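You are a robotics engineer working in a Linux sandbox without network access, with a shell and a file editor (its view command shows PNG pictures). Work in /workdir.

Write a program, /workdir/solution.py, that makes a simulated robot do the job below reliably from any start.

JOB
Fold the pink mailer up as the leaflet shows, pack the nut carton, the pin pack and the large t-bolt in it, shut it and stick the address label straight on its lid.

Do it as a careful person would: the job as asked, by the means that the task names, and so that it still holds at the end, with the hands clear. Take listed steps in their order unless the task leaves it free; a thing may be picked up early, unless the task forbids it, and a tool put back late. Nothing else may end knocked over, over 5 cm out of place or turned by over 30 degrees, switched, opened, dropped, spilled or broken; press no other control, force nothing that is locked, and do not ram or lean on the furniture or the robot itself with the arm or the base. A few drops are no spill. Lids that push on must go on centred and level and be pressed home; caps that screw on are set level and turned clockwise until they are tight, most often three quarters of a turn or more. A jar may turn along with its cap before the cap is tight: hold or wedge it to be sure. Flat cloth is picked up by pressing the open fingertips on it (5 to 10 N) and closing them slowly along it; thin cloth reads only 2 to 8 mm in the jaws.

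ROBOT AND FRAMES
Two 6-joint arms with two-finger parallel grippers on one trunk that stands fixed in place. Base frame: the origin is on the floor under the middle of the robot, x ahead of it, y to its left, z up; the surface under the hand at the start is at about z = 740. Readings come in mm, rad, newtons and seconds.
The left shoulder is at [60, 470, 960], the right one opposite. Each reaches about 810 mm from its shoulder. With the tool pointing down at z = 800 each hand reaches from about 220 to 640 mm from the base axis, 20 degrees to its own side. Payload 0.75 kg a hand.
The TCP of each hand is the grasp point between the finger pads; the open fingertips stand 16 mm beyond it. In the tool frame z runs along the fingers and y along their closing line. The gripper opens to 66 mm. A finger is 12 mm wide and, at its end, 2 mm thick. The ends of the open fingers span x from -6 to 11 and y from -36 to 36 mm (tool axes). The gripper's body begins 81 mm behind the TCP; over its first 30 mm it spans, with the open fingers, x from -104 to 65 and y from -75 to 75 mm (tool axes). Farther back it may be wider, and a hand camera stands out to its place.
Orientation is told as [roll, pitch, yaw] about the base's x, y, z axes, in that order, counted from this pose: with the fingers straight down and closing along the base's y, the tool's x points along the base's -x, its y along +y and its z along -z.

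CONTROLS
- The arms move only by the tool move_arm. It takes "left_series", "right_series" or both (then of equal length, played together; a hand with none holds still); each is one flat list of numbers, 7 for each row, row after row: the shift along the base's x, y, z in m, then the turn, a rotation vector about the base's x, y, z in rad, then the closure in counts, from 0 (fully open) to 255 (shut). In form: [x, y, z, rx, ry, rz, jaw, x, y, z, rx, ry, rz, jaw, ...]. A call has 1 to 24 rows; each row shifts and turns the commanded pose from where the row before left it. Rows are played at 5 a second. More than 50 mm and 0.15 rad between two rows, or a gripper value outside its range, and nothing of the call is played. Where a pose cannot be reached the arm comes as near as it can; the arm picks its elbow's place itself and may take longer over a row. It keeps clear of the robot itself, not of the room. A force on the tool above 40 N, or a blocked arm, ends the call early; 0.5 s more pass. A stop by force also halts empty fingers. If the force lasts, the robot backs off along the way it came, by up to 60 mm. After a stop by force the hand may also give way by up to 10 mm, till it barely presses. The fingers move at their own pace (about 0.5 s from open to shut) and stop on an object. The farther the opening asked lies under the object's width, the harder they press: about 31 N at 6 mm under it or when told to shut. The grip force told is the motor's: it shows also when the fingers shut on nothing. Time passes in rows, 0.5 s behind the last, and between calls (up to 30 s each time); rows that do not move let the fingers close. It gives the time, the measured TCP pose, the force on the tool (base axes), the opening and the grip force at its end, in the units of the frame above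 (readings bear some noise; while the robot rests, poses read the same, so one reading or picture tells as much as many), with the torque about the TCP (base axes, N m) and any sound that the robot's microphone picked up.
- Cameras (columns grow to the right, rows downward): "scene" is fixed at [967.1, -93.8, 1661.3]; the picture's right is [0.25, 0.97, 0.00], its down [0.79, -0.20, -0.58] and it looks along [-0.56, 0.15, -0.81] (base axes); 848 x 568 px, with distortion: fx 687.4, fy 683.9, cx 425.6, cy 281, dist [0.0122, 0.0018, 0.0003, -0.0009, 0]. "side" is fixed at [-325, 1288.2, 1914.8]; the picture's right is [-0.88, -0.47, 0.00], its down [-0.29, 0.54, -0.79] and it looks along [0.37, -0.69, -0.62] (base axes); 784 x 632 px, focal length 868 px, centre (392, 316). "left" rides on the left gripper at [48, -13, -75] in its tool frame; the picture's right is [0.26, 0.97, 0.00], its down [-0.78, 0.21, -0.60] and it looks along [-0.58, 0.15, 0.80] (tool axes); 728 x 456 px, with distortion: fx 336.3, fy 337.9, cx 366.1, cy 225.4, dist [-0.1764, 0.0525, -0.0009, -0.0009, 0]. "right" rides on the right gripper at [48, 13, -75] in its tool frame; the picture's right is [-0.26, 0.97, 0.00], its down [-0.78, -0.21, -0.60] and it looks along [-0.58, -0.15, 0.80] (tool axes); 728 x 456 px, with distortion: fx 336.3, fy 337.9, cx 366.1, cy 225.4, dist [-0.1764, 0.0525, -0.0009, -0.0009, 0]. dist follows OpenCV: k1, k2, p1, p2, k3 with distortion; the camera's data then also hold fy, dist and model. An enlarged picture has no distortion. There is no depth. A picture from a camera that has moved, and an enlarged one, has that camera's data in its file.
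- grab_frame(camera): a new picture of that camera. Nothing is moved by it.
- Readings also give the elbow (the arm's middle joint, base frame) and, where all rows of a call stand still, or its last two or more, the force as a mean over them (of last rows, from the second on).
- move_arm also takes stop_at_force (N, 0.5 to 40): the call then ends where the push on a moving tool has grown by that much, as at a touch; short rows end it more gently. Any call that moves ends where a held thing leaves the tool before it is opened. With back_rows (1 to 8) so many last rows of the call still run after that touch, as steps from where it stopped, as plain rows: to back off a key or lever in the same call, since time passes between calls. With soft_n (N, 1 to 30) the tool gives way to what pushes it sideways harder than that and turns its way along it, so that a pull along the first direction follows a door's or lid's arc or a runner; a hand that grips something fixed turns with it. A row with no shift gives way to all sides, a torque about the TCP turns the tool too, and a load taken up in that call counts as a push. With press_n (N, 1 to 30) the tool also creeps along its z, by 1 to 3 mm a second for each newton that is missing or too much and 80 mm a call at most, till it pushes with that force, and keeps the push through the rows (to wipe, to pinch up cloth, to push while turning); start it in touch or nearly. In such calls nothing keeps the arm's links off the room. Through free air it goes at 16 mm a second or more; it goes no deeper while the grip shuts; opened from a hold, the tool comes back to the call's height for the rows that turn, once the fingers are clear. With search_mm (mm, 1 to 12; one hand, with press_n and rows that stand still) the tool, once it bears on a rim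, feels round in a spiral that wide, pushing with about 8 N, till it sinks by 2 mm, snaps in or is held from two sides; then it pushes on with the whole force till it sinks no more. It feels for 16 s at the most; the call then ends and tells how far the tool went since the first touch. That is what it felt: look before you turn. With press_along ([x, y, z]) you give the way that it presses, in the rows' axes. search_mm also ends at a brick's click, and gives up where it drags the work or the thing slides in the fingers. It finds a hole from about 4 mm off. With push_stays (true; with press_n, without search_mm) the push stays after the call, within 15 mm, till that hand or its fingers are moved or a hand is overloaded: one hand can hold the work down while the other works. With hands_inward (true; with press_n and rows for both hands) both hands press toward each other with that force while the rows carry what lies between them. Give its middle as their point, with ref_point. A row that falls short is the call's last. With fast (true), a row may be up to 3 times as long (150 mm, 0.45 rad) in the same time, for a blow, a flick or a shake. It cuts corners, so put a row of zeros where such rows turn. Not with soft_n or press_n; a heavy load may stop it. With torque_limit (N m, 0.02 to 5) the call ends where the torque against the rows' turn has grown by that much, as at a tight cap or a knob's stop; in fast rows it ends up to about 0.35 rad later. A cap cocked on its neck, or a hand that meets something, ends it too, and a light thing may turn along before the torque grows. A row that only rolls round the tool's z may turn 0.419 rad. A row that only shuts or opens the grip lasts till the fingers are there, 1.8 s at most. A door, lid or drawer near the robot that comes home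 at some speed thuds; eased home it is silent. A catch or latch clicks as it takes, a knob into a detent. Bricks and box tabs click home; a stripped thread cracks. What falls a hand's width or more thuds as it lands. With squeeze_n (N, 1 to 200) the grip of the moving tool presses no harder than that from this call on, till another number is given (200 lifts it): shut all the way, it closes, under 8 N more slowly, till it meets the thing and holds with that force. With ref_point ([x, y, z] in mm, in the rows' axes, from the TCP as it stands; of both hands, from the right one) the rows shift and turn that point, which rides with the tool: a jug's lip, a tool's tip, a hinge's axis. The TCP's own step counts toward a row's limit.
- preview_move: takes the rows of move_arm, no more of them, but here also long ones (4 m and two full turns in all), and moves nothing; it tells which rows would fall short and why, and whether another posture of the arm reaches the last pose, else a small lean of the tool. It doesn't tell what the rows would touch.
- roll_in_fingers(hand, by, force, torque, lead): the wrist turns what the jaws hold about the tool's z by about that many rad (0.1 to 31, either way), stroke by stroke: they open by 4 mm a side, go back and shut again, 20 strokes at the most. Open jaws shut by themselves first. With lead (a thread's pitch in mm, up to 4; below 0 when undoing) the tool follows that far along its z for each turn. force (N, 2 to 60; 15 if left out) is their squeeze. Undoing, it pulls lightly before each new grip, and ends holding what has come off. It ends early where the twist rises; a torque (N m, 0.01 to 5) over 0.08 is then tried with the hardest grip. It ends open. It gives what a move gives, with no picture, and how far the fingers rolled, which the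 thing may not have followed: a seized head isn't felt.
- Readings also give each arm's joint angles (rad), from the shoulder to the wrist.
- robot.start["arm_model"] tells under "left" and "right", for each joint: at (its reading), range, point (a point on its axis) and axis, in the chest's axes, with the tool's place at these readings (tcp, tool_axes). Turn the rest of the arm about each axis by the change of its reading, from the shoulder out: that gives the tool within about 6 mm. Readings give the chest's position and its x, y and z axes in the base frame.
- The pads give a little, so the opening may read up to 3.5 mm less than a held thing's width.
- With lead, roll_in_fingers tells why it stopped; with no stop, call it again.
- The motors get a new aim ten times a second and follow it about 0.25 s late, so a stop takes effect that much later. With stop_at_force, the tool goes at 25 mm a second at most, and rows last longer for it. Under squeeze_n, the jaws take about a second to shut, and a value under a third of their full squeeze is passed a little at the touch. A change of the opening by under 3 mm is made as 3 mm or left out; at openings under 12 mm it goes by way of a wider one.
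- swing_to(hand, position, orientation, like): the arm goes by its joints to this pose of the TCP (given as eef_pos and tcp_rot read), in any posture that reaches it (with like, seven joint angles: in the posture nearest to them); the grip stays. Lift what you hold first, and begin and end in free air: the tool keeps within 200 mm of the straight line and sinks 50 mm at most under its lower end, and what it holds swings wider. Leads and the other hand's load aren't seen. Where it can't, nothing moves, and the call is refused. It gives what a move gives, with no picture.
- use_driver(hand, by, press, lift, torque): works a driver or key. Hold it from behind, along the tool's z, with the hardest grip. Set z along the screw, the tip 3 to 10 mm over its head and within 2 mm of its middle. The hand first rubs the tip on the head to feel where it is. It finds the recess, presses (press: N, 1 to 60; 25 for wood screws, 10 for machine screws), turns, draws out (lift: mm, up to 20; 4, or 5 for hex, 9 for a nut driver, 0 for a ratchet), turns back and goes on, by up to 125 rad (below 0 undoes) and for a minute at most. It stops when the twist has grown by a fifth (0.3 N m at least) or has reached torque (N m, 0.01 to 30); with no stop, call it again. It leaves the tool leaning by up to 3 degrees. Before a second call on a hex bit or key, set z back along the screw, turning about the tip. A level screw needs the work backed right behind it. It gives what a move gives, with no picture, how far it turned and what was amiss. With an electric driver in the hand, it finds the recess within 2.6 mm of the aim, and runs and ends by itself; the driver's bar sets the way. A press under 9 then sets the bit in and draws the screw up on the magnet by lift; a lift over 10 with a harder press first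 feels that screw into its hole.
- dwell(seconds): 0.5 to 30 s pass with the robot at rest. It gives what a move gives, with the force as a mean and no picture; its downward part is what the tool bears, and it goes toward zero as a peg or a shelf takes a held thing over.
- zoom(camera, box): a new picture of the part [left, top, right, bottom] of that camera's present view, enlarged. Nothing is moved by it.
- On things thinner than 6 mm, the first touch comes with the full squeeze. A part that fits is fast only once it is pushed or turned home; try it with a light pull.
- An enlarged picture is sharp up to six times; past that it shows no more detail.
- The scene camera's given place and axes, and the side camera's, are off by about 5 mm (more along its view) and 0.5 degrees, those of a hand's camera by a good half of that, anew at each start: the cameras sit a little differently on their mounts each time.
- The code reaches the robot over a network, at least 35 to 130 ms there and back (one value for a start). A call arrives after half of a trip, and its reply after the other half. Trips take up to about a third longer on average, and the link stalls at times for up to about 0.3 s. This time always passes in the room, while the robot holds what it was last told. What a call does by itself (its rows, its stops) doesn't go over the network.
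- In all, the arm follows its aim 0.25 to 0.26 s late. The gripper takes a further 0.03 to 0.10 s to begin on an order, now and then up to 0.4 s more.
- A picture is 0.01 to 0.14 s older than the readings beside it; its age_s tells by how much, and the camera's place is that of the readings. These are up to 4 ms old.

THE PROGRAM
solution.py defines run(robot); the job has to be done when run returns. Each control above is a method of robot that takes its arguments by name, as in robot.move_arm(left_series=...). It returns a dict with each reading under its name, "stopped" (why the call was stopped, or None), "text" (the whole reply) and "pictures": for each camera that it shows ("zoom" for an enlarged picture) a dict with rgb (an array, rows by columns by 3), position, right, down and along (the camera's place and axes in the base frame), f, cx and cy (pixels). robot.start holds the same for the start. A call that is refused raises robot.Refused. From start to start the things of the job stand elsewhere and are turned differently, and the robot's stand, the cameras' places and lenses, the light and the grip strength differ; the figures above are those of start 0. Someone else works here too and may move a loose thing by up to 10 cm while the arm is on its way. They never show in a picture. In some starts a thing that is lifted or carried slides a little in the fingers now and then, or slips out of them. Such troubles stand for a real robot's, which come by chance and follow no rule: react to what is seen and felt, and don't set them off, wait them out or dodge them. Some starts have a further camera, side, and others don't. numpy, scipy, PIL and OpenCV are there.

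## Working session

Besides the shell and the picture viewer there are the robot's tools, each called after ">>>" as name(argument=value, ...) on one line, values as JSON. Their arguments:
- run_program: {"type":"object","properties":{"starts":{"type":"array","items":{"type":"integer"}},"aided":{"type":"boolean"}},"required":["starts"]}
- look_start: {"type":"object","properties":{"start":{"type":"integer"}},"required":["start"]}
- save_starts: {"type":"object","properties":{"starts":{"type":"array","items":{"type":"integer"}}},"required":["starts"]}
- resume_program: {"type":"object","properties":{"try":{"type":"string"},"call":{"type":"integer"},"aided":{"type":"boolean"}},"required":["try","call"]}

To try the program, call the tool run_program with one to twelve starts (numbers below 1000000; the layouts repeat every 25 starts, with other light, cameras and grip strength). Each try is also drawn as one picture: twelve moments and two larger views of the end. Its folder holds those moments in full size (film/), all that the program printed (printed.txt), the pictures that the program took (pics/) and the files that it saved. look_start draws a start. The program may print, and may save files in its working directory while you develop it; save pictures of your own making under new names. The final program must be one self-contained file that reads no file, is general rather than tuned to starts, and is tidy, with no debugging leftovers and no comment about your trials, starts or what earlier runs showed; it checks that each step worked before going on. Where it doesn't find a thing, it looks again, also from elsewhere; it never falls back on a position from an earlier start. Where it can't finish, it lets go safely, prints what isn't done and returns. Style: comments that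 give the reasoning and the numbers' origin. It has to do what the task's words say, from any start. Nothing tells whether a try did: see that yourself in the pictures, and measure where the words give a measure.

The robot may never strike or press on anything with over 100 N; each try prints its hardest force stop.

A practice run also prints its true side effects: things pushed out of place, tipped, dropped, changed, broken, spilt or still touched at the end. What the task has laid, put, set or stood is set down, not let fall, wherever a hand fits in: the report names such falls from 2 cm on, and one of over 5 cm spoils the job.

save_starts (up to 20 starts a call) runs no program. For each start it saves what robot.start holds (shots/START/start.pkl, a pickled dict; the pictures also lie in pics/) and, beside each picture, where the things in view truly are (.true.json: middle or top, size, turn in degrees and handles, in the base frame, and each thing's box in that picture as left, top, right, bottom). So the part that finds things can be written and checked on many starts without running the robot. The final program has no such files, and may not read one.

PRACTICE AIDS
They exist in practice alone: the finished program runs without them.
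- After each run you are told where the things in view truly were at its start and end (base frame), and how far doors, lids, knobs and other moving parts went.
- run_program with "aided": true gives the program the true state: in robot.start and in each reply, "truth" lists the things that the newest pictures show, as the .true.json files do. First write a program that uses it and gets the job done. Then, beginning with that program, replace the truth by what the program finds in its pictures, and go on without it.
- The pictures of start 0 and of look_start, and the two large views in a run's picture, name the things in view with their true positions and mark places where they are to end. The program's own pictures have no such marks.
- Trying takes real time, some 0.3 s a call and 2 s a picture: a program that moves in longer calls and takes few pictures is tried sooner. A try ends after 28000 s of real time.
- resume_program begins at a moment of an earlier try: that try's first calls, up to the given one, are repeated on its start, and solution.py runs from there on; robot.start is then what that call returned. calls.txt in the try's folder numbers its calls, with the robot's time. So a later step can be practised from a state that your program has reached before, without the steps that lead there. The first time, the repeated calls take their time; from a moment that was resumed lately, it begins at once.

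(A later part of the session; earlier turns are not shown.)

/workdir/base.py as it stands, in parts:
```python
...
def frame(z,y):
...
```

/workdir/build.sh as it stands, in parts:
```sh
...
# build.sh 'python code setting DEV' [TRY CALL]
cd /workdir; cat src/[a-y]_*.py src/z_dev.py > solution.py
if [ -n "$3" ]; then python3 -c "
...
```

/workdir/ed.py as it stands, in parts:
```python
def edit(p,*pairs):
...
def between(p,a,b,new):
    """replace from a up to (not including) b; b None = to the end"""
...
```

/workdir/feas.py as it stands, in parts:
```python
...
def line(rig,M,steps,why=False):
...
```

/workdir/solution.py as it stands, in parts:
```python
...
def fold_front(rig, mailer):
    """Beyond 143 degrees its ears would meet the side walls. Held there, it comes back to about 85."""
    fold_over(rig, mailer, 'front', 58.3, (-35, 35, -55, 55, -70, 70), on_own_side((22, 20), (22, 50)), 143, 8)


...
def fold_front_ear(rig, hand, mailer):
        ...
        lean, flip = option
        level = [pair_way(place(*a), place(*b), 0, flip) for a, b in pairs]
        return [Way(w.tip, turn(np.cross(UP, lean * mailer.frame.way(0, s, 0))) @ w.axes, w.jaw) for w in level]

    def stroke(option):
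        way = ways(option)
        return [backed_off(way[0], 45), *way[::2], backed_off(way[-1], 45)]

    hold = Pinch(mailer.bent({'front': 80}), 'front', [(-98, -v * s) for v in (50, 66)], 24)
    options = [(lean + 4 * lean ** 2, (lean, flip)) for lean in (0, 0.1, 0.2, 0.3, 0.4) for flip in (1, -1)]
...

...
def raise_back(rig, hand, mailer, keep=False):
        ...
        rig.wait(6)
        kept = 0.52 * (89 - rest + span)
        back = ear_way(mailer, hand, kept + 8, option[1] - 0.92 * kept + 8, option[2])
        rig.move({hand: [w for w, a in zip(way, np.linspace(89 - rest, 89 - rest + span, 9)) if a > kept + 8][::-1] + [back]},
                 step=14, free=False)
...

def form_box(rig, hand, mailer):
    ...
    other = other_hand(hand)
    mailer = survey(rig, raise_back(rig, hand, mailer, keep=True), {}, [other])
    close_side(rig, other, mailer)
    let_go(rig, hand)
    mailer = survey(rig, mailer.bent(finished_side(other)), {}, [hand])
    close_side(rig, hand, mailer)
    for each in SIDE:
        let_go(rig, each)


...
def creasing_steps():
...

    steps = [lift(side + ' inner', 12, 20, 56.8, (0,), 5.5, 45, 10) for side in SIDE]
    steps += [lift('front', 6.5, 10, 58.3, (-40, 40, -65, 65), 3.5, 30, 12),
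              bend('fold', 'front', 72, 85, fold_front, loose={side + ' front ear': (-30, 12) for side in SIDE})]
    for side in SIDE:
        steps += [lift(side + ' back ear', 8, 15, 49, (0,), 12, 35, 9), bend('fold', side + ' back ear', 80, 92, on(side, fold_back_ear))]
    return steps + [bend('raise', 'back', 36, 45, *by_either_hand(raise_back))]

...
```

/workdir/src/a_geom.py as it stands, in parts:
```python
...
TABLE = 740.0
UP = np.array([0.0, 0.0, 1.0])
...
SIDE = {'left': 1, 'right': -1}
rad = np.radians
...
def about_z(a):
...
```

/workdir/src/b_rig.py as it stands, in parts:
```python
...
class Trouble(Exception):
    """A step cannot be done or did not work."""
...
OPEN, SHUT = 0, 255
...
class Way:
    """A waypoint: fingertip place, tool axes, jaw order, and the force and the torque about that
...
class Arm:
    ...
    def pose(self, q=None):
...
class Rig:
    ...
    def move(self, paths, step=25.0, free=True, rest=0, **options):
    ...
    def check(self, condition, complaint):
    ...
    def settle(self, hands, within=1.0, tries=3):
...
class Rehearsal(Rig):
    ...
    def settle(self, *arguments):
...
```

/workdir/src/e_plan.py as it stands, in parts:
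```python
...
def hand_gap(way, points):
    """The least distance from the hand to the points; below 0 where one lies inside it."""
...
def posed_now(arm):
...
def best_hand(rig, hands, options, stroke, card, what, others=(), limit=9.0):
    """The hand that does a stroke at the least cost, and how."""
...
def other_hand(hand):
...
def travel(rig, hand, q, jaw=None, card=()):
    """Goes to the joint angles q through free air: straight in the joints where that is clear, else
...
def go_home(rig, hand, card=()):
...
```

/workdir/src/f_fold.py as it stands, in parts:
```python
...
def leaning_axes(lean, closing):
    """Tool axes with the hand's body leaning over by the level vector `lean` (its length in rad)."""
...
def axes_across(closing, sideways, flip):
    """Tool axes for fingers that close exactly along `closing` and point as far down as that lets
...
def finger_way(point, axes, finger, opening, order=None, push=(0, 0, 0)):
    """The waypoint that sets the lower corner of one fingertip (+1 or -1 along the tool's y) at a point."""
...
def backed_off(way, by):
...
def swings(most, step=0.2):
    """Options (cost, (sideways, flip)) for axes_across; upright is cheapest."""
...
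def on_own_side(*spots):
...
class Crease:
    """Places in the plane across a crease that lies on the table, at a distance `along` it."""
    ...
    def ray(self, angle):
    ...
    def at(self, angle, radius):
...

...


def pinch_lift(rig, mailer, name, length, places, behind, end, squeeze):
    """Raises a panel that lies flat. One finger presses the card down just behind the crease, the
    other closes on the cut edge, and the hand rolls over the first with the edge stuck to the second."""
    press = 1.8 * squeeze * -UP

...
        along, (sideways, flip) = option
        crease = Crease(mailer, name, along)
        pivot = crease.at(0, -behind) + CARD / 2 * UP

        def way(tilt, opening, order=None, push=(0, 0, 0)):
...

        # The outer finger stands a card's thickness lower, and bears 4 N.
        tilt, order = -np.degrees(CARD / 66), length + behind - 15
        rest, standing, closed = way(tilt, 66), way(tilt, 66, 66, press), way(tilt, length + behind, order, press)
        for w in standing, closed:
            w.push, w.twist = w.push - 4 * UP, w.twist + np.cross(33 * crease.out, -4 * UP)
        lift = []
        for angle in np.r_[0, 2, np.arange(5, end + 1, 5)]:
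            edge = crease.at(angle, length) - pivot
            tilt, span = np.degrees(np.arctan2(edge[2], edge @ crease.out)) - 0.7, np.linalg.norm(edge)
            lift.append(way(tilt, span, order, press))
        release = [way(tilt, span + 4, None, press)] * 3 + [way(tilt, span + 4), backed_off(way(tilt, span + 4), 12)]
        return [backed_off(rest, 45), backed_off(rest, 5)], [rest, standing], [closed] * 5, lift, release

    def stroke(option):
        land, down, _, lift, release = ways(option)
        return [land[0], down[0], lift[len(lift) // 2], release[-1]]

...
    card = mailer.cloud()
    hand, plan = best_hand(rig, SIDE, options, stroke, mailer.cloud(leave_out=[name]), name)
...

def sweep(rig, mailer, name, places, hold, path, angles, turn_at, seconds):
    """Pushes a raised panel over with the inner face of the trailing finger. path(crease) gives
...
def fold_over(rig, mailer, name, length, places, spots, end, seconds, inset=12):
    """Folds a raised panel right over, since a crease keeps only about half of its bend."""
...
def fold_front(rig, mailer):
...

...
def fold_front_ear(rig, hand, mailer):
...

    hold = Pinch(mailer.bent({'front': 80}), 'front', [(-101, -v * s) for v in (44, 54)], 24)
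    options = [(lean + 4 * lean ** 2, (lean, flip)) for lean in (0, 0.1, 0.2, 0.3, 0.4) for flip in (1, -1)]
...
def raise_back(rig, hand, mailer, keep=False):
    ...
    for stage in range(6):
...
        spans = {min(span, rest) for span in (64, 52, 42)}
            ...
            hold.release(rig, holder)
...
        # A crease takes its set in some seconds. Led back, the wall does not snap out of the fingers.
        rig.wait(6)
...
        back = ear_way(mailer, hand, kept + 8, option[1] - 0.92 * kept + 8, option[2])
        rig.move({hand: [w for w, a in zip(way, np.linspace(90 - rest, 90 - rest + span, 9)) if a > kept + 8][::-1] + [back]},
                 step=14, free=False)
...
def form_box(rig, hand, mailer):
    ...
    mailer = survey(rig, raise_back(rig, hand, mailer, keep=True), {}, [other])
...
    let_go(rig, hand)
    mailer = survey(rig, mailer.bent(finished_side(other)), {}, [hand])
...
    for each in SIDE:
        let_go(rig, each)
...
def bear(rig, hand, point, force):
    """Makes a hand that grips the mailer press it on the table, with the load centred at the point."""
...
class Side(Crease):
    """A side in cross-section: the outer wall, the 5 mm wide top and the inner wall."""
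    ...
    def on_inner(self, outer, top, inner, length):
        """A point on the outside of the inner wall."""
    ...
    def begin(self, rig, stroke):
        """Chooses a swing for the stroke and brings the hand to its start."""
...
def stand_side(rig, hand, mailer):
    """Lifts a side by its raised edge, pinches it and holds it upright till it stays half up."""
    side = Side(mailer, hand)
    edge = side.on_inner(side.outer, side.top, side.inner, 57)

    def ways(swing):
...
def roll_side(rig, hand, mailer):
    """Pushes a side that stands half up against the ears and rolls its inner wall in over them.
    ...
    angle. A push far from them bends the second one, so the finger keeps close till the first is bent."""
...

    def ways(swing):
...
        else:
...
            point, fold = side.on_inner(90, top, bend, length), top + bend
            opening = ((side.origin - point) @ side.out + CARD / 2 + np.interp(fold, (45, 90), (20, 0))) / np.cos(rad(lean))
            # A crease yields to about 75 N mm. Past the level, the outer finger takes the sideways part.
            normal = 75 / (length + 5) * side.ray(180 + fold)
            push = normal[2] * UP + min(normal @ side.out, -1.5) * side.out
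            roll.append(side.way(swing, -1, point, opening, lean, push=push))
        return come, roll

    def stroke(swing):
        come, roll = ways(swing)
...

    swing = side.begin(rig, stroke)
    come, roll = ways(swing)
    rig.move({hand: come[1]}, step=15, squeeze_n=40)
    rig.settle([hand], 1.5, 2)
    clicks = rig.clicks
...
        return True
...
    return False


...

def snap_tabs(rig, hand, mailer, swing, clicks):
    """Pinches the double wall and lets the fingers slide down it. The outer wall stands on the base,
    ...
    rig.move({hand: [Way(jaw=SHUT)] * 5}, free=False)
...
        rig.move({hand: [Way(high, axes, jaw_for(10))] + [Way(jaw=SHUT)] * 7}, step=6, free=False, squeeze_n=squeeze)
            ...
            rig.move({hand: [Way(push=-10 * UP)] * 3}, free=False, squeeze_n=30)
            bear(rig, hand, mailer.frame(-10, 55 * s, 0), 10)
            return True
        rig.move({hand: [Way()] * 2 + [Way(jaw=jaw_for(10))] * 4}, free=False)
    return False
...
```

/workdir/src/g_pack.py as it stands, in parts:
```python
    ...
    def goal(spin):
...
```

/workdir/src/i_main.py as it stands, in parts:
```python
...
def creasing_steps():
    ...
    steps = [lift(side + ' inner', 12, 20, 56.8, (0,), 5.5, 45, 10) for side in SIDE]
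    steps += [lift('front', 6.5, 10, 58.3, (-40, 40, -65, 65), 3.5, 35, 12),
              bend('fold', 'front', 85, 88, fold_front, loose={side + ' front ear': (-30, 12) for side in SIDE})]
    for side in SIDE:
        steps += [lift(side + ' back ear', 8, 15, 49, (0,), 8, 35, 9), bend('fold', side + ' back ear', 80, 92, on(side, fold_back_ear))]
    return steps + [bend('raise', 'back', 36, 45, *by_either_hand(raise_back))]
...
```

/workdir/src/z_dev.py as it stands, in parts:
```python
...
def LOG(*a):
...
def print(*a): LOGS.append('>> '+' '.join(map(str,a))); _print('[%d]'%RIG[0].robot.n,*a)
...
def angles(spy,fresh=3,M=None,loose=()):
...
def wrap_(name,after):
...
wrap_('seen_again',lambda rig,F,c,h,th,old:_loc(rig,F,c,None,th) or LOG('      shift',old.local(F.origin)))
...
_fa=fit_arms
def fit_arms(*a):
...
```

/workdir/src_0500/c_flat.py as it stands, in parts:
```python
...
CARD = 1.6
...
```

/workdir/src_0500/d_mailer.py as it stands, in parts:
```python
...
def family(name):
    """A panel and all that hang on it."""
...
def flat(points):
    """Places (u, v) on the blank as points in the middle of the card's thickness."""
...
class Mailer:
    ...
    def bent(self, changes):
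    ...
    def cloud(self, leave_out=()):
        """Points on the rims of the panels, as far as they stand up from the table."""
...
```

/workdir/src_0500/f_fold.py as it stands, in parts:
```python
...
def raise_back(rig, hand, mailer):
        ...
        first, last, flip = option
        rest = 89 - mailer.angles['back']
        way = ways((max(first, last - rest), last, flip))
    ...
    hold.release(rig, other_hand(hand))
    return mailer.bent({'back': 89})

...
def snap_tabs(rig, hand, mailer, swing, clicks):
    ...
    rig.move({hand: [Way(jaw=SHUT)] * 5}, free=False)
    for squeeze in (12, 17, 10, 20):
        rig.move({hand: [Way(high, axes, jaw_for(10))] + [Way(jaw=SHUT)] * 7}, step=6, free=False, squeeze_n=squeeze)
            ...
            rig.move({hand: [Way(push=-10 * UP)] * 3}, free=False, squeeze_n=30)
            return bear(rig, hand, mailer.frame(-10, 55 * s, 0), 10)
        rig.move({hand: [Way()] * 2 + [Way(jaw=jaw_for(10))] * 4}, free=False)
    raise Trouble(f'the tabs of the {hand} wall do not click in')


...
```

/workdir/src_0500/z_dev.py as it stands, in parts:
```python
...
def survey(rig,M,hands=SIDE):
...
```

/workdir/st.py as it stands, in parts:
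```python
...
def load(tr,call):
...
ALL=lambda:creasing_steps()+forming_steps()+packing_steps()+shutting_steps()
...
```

```bash
cd /workdir
python3 - <<'E'
from ed import *
between('f_fold.py',"def pinch_lift(","def sweep(",'''def felt_height(rig, hand, point, way):
    """Presses the fingertip that a waypoint has at a point down there, and tells how much too high it reads."""
    rig.move({hand: [backed_off(way, 5), way]}, step=8, free=False, rest=2)
    tip, axes = rig[hand].pose()
    rig.move({hand: backed_off(way, 6)}, step=8, free=False)
    return (tip + axes @ way.axes.T @ (point - way.tip) - point)[2]


def pinch_lift(rig, mailer, name, length, places, behind, end, squeeze):
    """Raises a panel that lies flat. One finger presses the card down just behind the crease, the
    other closes on the cut edge, and the hand rolls over the first with the edge stuck to the second."""
    press = 1.8 * squeeze * -UP

    def ways(option, shift=np.zeros(3), level=0.0):
        along, (sideways, flip) = option
        crease = Crease(mailer, name, along)
        pivot = crease.at(0, -behind) + CARD / 2 * UP

        def way(tilt, opening, order=None, push=(0, 0, 0)):
            return finger_way(pivot + shift, axes_across(crease.ray(tilt + level), sideways, flip), -flip, opening, order, push)

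        # The outer finger stands a card's thickness lower, and bears 4 N.
        tilt, order = -np.degrees(CARD / 66), length + behind - 15
        rest, standing, closed = way(tilt, 66), way(tilt, 66, 66, press), way(tilt, length + behind, order, press)
        for w in standing, closed:
            w.push, w.twist = w.push - 4 * UP, w.twist + np.cross(33 * crease.out, -4 * UP)
        lift = []
        for angle in np.r_[0, 2, np.arange(5, end + 1, 5)]:
            edge = crease.at(angle, length) - pivot
            tilt, span = np.degrees(np.arctan2(edge[2], edge @ crease.out)) - 0.7, np.linalg.norm(edge)
            lift.append(way(tilt, span, order, press))
        release = [way(tilt, span + 4, None, press)] * 3 + [way(tilt, span + 4), backed_off(way(tilt, span + 4), 12)]
        return [backed_off(rest, 45), backed_off(rest, 5)], [rest, standing], [closed] * 5, lift, release

    def stroke(option):
        land, down, _, lift, release = ways(option)
        return [land[0], down[0], lift[len(lift) // 2], release[-1]]

    options = [(0.1 * i + cost, (along, swing)) for i, along in enumerate(places) for cost, swing in swings(0.8)]
    card = mailer.cloud()
    hand, plan = best_hand(rig, SIDE, options, stroke, mailer.cloud(leave_out=[name]), name)
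    along, swing = plan.option
    crease = Crease(mailer, name, along)
    go_home(rig, other_hand(hand), card)
    travel(rig, hand, plan.poses[0].q, OPEN, card)
    rig.move({hand: backed_off(plan.poses[1].way, 12)}, step=12, squeeze_n=squeeze)
    # Both fingers have to bear, which takes a hand that is level to a degree. So each feels its ground first.
    outer, inner = (felt_height(rig, hand, point, finger_way(point, axes_across(crease.ray(-5 * finger), *swing), finger * swing[1], 66,
                                                             push=-12 * UP))
                    for finger, point in ((1, crease.at(0, 71 - behind) - CARD / 2 * UP), (-1, crease.at(0, -behind - 2) + CARD / 2 * UP)))
    rig.check(max(abs(outer), abs(inner)) < 7, f'the {name} does not lie where it should')
    for shift in (0, 2, 4):
        land, down, close, lift, release = ways(plan.option, shift * crease.out + inner * UP, np.degrees((outer - inner) / 66))
        rig.move({hand: land[1]}, step=12)
        rig.settle([hand])
        rig.move({hand: down}, step=3, free=False, rest=1)
        rig.move({hand: close}, free=False)
        if not rig.real or rig[hand].opening > length + behind - 8:
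            break
        # The outer finger stood on the card and has missed its edge.
        rig.move({hand: [Way(), backed_off(close[0], 6), land[1]]}, step=4, free=False, rest=2)
    else:
        raise Trouble(f'the fingers miss the edge of the {name}')
    rig.move({hand: lift}, step=4, free=False, rest=5)
    rig.move({hand: release}, step=6, free=False)
    rig.move({hand: backed_off(release[-1], 60)})


''')
edit('f_fold.py',
('''    """Beyond 143 degrees its ears would meet the side walls. Held there, it comes back to about 85."""
    fold_over(rig, mailer, 'front', 58.3, (-35, 35, -55, 55, -70, 70), on_own_side((22, 20), (22, 50)), 143, 8)''',
'''    """Held for some seconds, a crease keeps 0.59 of its bend. This one has to keep 86 to 91 degrees, or
    the side walls cannot be rolled in. If it came out short before, it is folded that much farther."""
    angle = mailer.angles['front']
    end = 150 + (min(88 - angle, 6) / 0.59 if angle > 70 else 0)
    fold_over(rig, mailer, 'front', 58.3, (-35, 35, -55, 55, -70, 70), on_own_side((22, 20), (22, 50)), end, 8)'''),
("[(-98, -v * s) for v in (50, 66)], 24)","[(-101, -v * s) for v in (44, 54)], 24)"),
("        rest = 89 - mailer.angles['back']","        rest = 90 - mailer.angles['back']"),
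("return mailer.bent({'back': 89})","return mailer.bent({'back': 90})"),
("kept = 0.52 * (89 - rest + span)","kept = 0.52 * (90 - rest + span)"),
("np.linspace(89 - rest, 89 - rest + span, 9)","np.linspace(90 - rest, 90 - rest + span, 9)"),
)
between('f_fold.py',"    side = Side(mailer, hand)\n    edge = side.on_inner(side.outer, side.top, side.inner, 57)\n    near,","def snap_tabs(",'''    side, near = Side(mailer, hand), 11

    def ways(swing):
        if side.inner < 50:
            edge = side.on_inner(side.outer - 4, 0, 15, 57)
            come = [side.way(swing, -1, edge + 20 * side.out + z * UP, 40, 12) for z in (30, TABLE + 72 - edge[2])]
            roll = [side.way(swing, -1, side.on_inner(outer, 3, 22, near), 40, lean) for outer, lean in ((75, 16), (90, 20))]
        else:
            # It was rolled before and has sprung back. The outer finger stands it up again.
            roll = [side.way(swing, 1, side.at(outer, 47) + side.ray(outer - 90), opening, lean)
                    for outer, opening, lean in ((side.outer - 4, 46, 33), (70, 36, 28), (90, 30, 26))]
            come = [Way(roll[0].tip + 12 * side.out + z * UP, roll[0].axes, roll[0].jaw) for z in (55, 4)]
        for top, bend, length, lean in ((12, 36, near, 22), (27, 38, near, 24), (42, 40, near, 26), (57, 40, near, 26),
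                                        (72, 40, near, 26), (85, 40, near, 25), *[(93, 42, near, 24)] * 8,
                                        (93, 54, 18, 18), (92, 66, 27, 12), (91, 78, 36, 6), (90, 88, 42, 2))[4 * (side.inner >= 50):]:
            point, fold = side.on_inner(90, top, bend, length), top + bend
            opening = ((side.origin - point) @ side.out + CARD / 2 + np.interp(fold, (45, 90), (20, 0))) / np.cos(rad(lean))
            # A crease yields to about 75 N mm. Past the level, the outer finger takes the sideways part.
            normal = 75 / (length + 5) * side.ray(180 + fold)
            push = normal[2] * UP + min(normal @ side.out, -1.5) * side.out
            roll.append(side.way(swing, -1, point, opening, lean, push=push))
        return come, roll

    def stroke(swing):
        come, roll = ways(swing)
        return [*come, *roll[:7:2], *roll[-5::2]]

    swing = side.begin(rig, stroke)
    come, roll = ways(swing)
    rig.move({hand: come[1]}, step=15, squeeze_n=40)
    rig.settle([hand], 1.5, 2)
    clicks = rig.clicks
    rig.move({hand: roll[:-4]}, step=10, free=False)
    rig.move({hand: roll[-4:]}, step=10, free=False)
    if snap_tabs(rig, hand, mailer, swing, clicks):
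        return True
    # The hand leaves as it came, so that the side springs back no faster than it.
    rig.move({hand: [Way(w.tip + 3 * UP, w.axes, w.jaw) for w in roll[-1:-5:-1]]
              + [side.way(swing, 1, side.at(outer, 50) + 2 * side.out, 44, 26) for outer in (88, 70, 48)]}, step=12, free=False)
    rig.move({hand: Way(rig[hand].goal.tip + 10 * side.out + 60 * UP)})
    return False


def right_front(rig, hand, mailer):
    """A crease stays where it is put within some 14 degrees, and the front wall is left leaning out
    by the work on its ears. They then stand too high for the side to close, so it is pushed upright."""
    def ways(option):
        v, lean, roll = option
        axes = leaning_axes(lean * mailer.frame.way(0, SIDE[hand], 0), mailer.frame.way(1, 0, 0)) @ about_z(roll)
        way = Way(mailer.frame(-70, v * SIDE[hand], 48), axes, SHUT)
        edge = mailer.frame([(-54.3, by, 58.3) for by in range(-84, 85, 3)])
        way.tip += mailer.frame.way(hand_gap(way, edge) / 0.93, 0, 0)
        return [Way(way.tip + mailer.frame.way(*by), axes, SHUT) for by in ((-28, 0, 50), (-28, 0, 0), (5, 0, 0))]

    options = [(0.01 * (60 - v) + lean ** 2, (v, lean, roll)) for v in (60, 40) for lean in (0, 0.2, 0.4, 0.6)
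               for roll in np.arange(4) * np.pi / 2]
    _, plan = best_hand(rig, [hand], options, ways, mailer.cloud(family('front')), 'front', [posed_now(rig[other_hand(hand)])])
    above, behind, home = ways(plan.option)
    travel(rig, hand, plan.poses[0].q, SHUT, mailer.cloud())
    rig.move({hand: behind}, step=15)
    rig.move({hand: [home, Way(), Way(), between(home, behind, 0.5), above]}, step=8, free=False)


def close_side(rig, hand, mailer, first):
    """Stands a side up and rolls it in. The other hand holds the mailer."""
    outer, top, inner = (f'{hand} {part}' for part in ('outer', 'top', 'inner'))
    for _ in range(6):
        if mailer.angles[outer] < 33:
            stand_side(rig, hand, mailer)
            mailer = mailer.bent({outer: 46, top: 2, inner: 21})
        else:
            if first:
                right_front(rig, hand, mailer)
            if roll_side(rig, hand, mailer):
                return
            mailer, first = mailer.bent({outer: 51, top: 35, inner: 70}), True
        mailer = survey(rig, mailer, {outer: (-3, 66)}, [hand])
    raise Trouble(f'the {hand} side does not close')


''')
edit('f_fold.py',("close_side(rig, other, mailer)","close_side(rig, other, mailer, True)"),("close_side(rig, hand, mailer)\n","close_side(rig, hand, mailer, False)\n"),
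("for squeeze in (12, 17, 10, 20):","for squeeze in (12, 18, 10):"),
("""            return bear(rig, hand, mailer.frame(-10, 55 * s, 0), 10)
""","""            bear(rig, hand, mailer.frame(-10, 55 * s, 0), 10)
            return True
"""),
("""    raise Trouble(f'the tabs of the {hand} wall do not click in')
""","""    return False
"""))
edit('i_main.py',("(-40, 40, -65, 65), 3.5, 30, 12)","(-40, 40, -65, 65), 3.5, 35, 12)"),
("bend('fold', 'front', 72, 85, fold_front,","bend('fold', 'front', 85, 88, fold_front,"),
("49, (0,), 12, 35, 9)","49, (0,), 8, 35, 9)"))
edit('z_dev.py',("_fa=fit_arms","wrap_('felt_height',lambda rig,r,*a:LOG('       felt %.1f'%r))\n_fa=fit_arms"))
E
python3 - <<'E'
from st import *
import time
for tr,c in (('055_start1',326),('055_start2',389),('055_start0',294)):
    rig,M=load(tr,c); t=time.time(); print(line(rig,M,ALL()[11:12]),time.time()-t)
    S=M.bent({'left outer':51,'left top':35,'left inner':70,'right outer':51,'right top':35,'right inner':70}); print(line(rig,S,ALL()[11:12]))
rig,M=load('055_start2',66 if 0 else 84); print(line(rig,M,ALL()[:11]))
E
```

```text
fb 6.7/6.2 2.384514093399048
fb X/X
fb 3.0/3.0 2.6922922134399414
fb X/X
fb 6.4/6.4 2.327956438064575
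fb X/X
lli 0.7 | lri 0.0 | lf 0.1 | ff X | llbe 3.2 | flbe 4.8 | lrbe 0.2 | frbe 1.8 | rb X/1.4 | flfe 2.6 | frfe 2.2
```

```bash
cd /workdir; ls; wc -l src/*; cat build.sh; cat st.py; cat ed.py
```

```text
__pycache__
an1.py
an2.py
an20.py
an3.py
an30.py
an31.py
an4.py
an5.py
an6.py
an7.py
an8.py
an9.py
base.py
build.sh
cal.pkl
cal1.pkl
cal1.py
cal2.py
cal3.py
cp0_cal.pkl
e1.py
e10.py
e11.py
e12.py
e13.py
e14.py
e15.py
e16.py
e17.py
e18.py
e19.py
e2.py
e20.py
e21.py
e22.py
e23.py
e24.py
e25.py
e26.py
e27.py
e28.py
e29.py
e3.py
e30.py
e31.py
e32.py
e33.py
e4.py
e40.py
e5.py
e50.py
e6.py
e7.py
e8.py
e9.py
ed.py
feas.py
hp.py
hp2.py
last.sh
lib.py
mock.py
model.py
montage.py
mos.py
ov.py
pics
rooms.pkl
runs
seq.py
shots
solution.py
src
src_0500
st.py
start0
summ.py
summ2.py
t1.py
t2.py
t3.py
t_fit.py
t_rough.py
t_things.py
top.py
v
vv.py
why.py
   176 src/a_geom.py
   216 src/b_rig.py
   121 src/c_flat.py
    91 src/d_mailer.py
   142 src/d_see.py
   234 src/e_plan.py
   195 src/e_things.py
   183 src/e_view.py
   534 src/f_fold.py
   232 src/g_pack.py
   119 src/h_label.py
   236 src/i_main.py
   136 src/z_dev.py
  2615 total
#!/bin/bash
# build.sh 'python code setting DEV' [TRY CALL]
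cd /workdir; cat src/[a-y]_*.py src/z_dev.py > solution.py
if [ -n "$3" ]; then python3 -c "
import base64,sys,pickle,glob,zlib
S=pickle.load(open(glob.glob('runs/$2*/states.pkl')[0],'rb'))
if $3 not in S: print('have',sorted(S),file=sys.stderr)
print('import base64,zlib\nSTATE=pickle.loads(zlib.decompress(base64.b64decode(%r)))'%base64.b64encode(zlib.compress(S[$3])))" >> solution.py
else echo "STATE=None" >> solution.py; fi
echo "$1" >> solution.py; python3 -m py_compile solution.py; python3 -m pyflakes solution.py 2>/dev/null | grep -i "undefined"
"""load a saved state offline: rig,M=load('052_start1',164)"""
from feas import *
def load(tr,call):
    st=pickle.loads(pickle.load(open(glob.glob(f'/workdir/runs/{tr}*/states.pkl')[0],'rb'))[call]); rig=Rig(Robot())
    for h,d in st['arms'].items():
        for k,v in d.items():
            if k=='goal': w=Way(); w.__dict__.update(v); v=w
            setattr(rig[h],k,v)
    T={t.name:t for t in(BOARD,FEEDER,*ITEMS)}
    rig.room=Room({T[n]:Frame(*f) for n,f in st['frames'].items()},np.unpackbits(st['clutter']).reshape(CELLS.shape[:2]))
    return rig,Mailer(Frame(*st['M'][0]),st['M'][1])
ALL=lambda:creasing_steps()+forming_steps()+packing_steps()+shutting_steps()
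def why(rig,M,what,act=0,n=6):
    _c=lib.choices; N=[0]
    def ch(rig,hand,options,stroke,card=(),others=(),count=1,limit=6.):
        r=_c(rig,hand,options,stroke,card,others,count,limit)
        if N[0]<n:
            N[0]+=1; b=_c(rig,hand,options,stroke,card,others,2,60)
            if not b: print(hand,'no reach',len(options))
            for c in b:
                P=c.poses; I=lambda x:np.array(x).astype(int)
                print(hand,'pair' if others else 'solo',np.round(np.hstack(c.option),2).tolist(),'%.1f'%c.cost,'q4 %.2f q2 %.2f q3 %.1f'%(min(p.q[4] for p in P),min(p.q[2] for p in P),max(abs(p.q[3]) for p in P)),'tab',int(min(p.points[36:,2].min() for p in P)-TABLE),'room',I([p.gap_to(rig.room.points) for p in P]).min(),'card',I([p.gap_to(card) for p in P]).min(),'arm',I([min([p.gap_to_arm(x) for x in others] or [50]) for p in P]).min(),'bel',int(min(believed_gap(hand,p.q) for p in P)))
        return r
    lib.choices=ch; r=Rehearsal(rig,M.frame)
    try: [s for s in ALL() if s.what==what][0].acts[act](r,M); print('cost',r.cost)
    except Trouble as e:
        import traceback; print(e,[f.name+':%d'%f.lineno for f in traceback.extract_tb(e.__traceback__)][1:])
    lib.choices=_c
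def edit(p,*pairs):
    p='/workdir/src/'+p; s=open(p).read()
    for a,b in pairs:
        assert s.count(a)==1,(p,a,s.count(a)); s=s.replace(a,b)
    open(p,'w').write(s)
def between(p,a,b,new):
    """replace from a up to (not including) b; b None = to the end"""
    p='/workdir/src/'+p; s=open(p).read(); i=s.index(a); j=len(s) if b is None else s.index(b,i)
    open(p,'w').write(s[:i]+new+s[j:])
```

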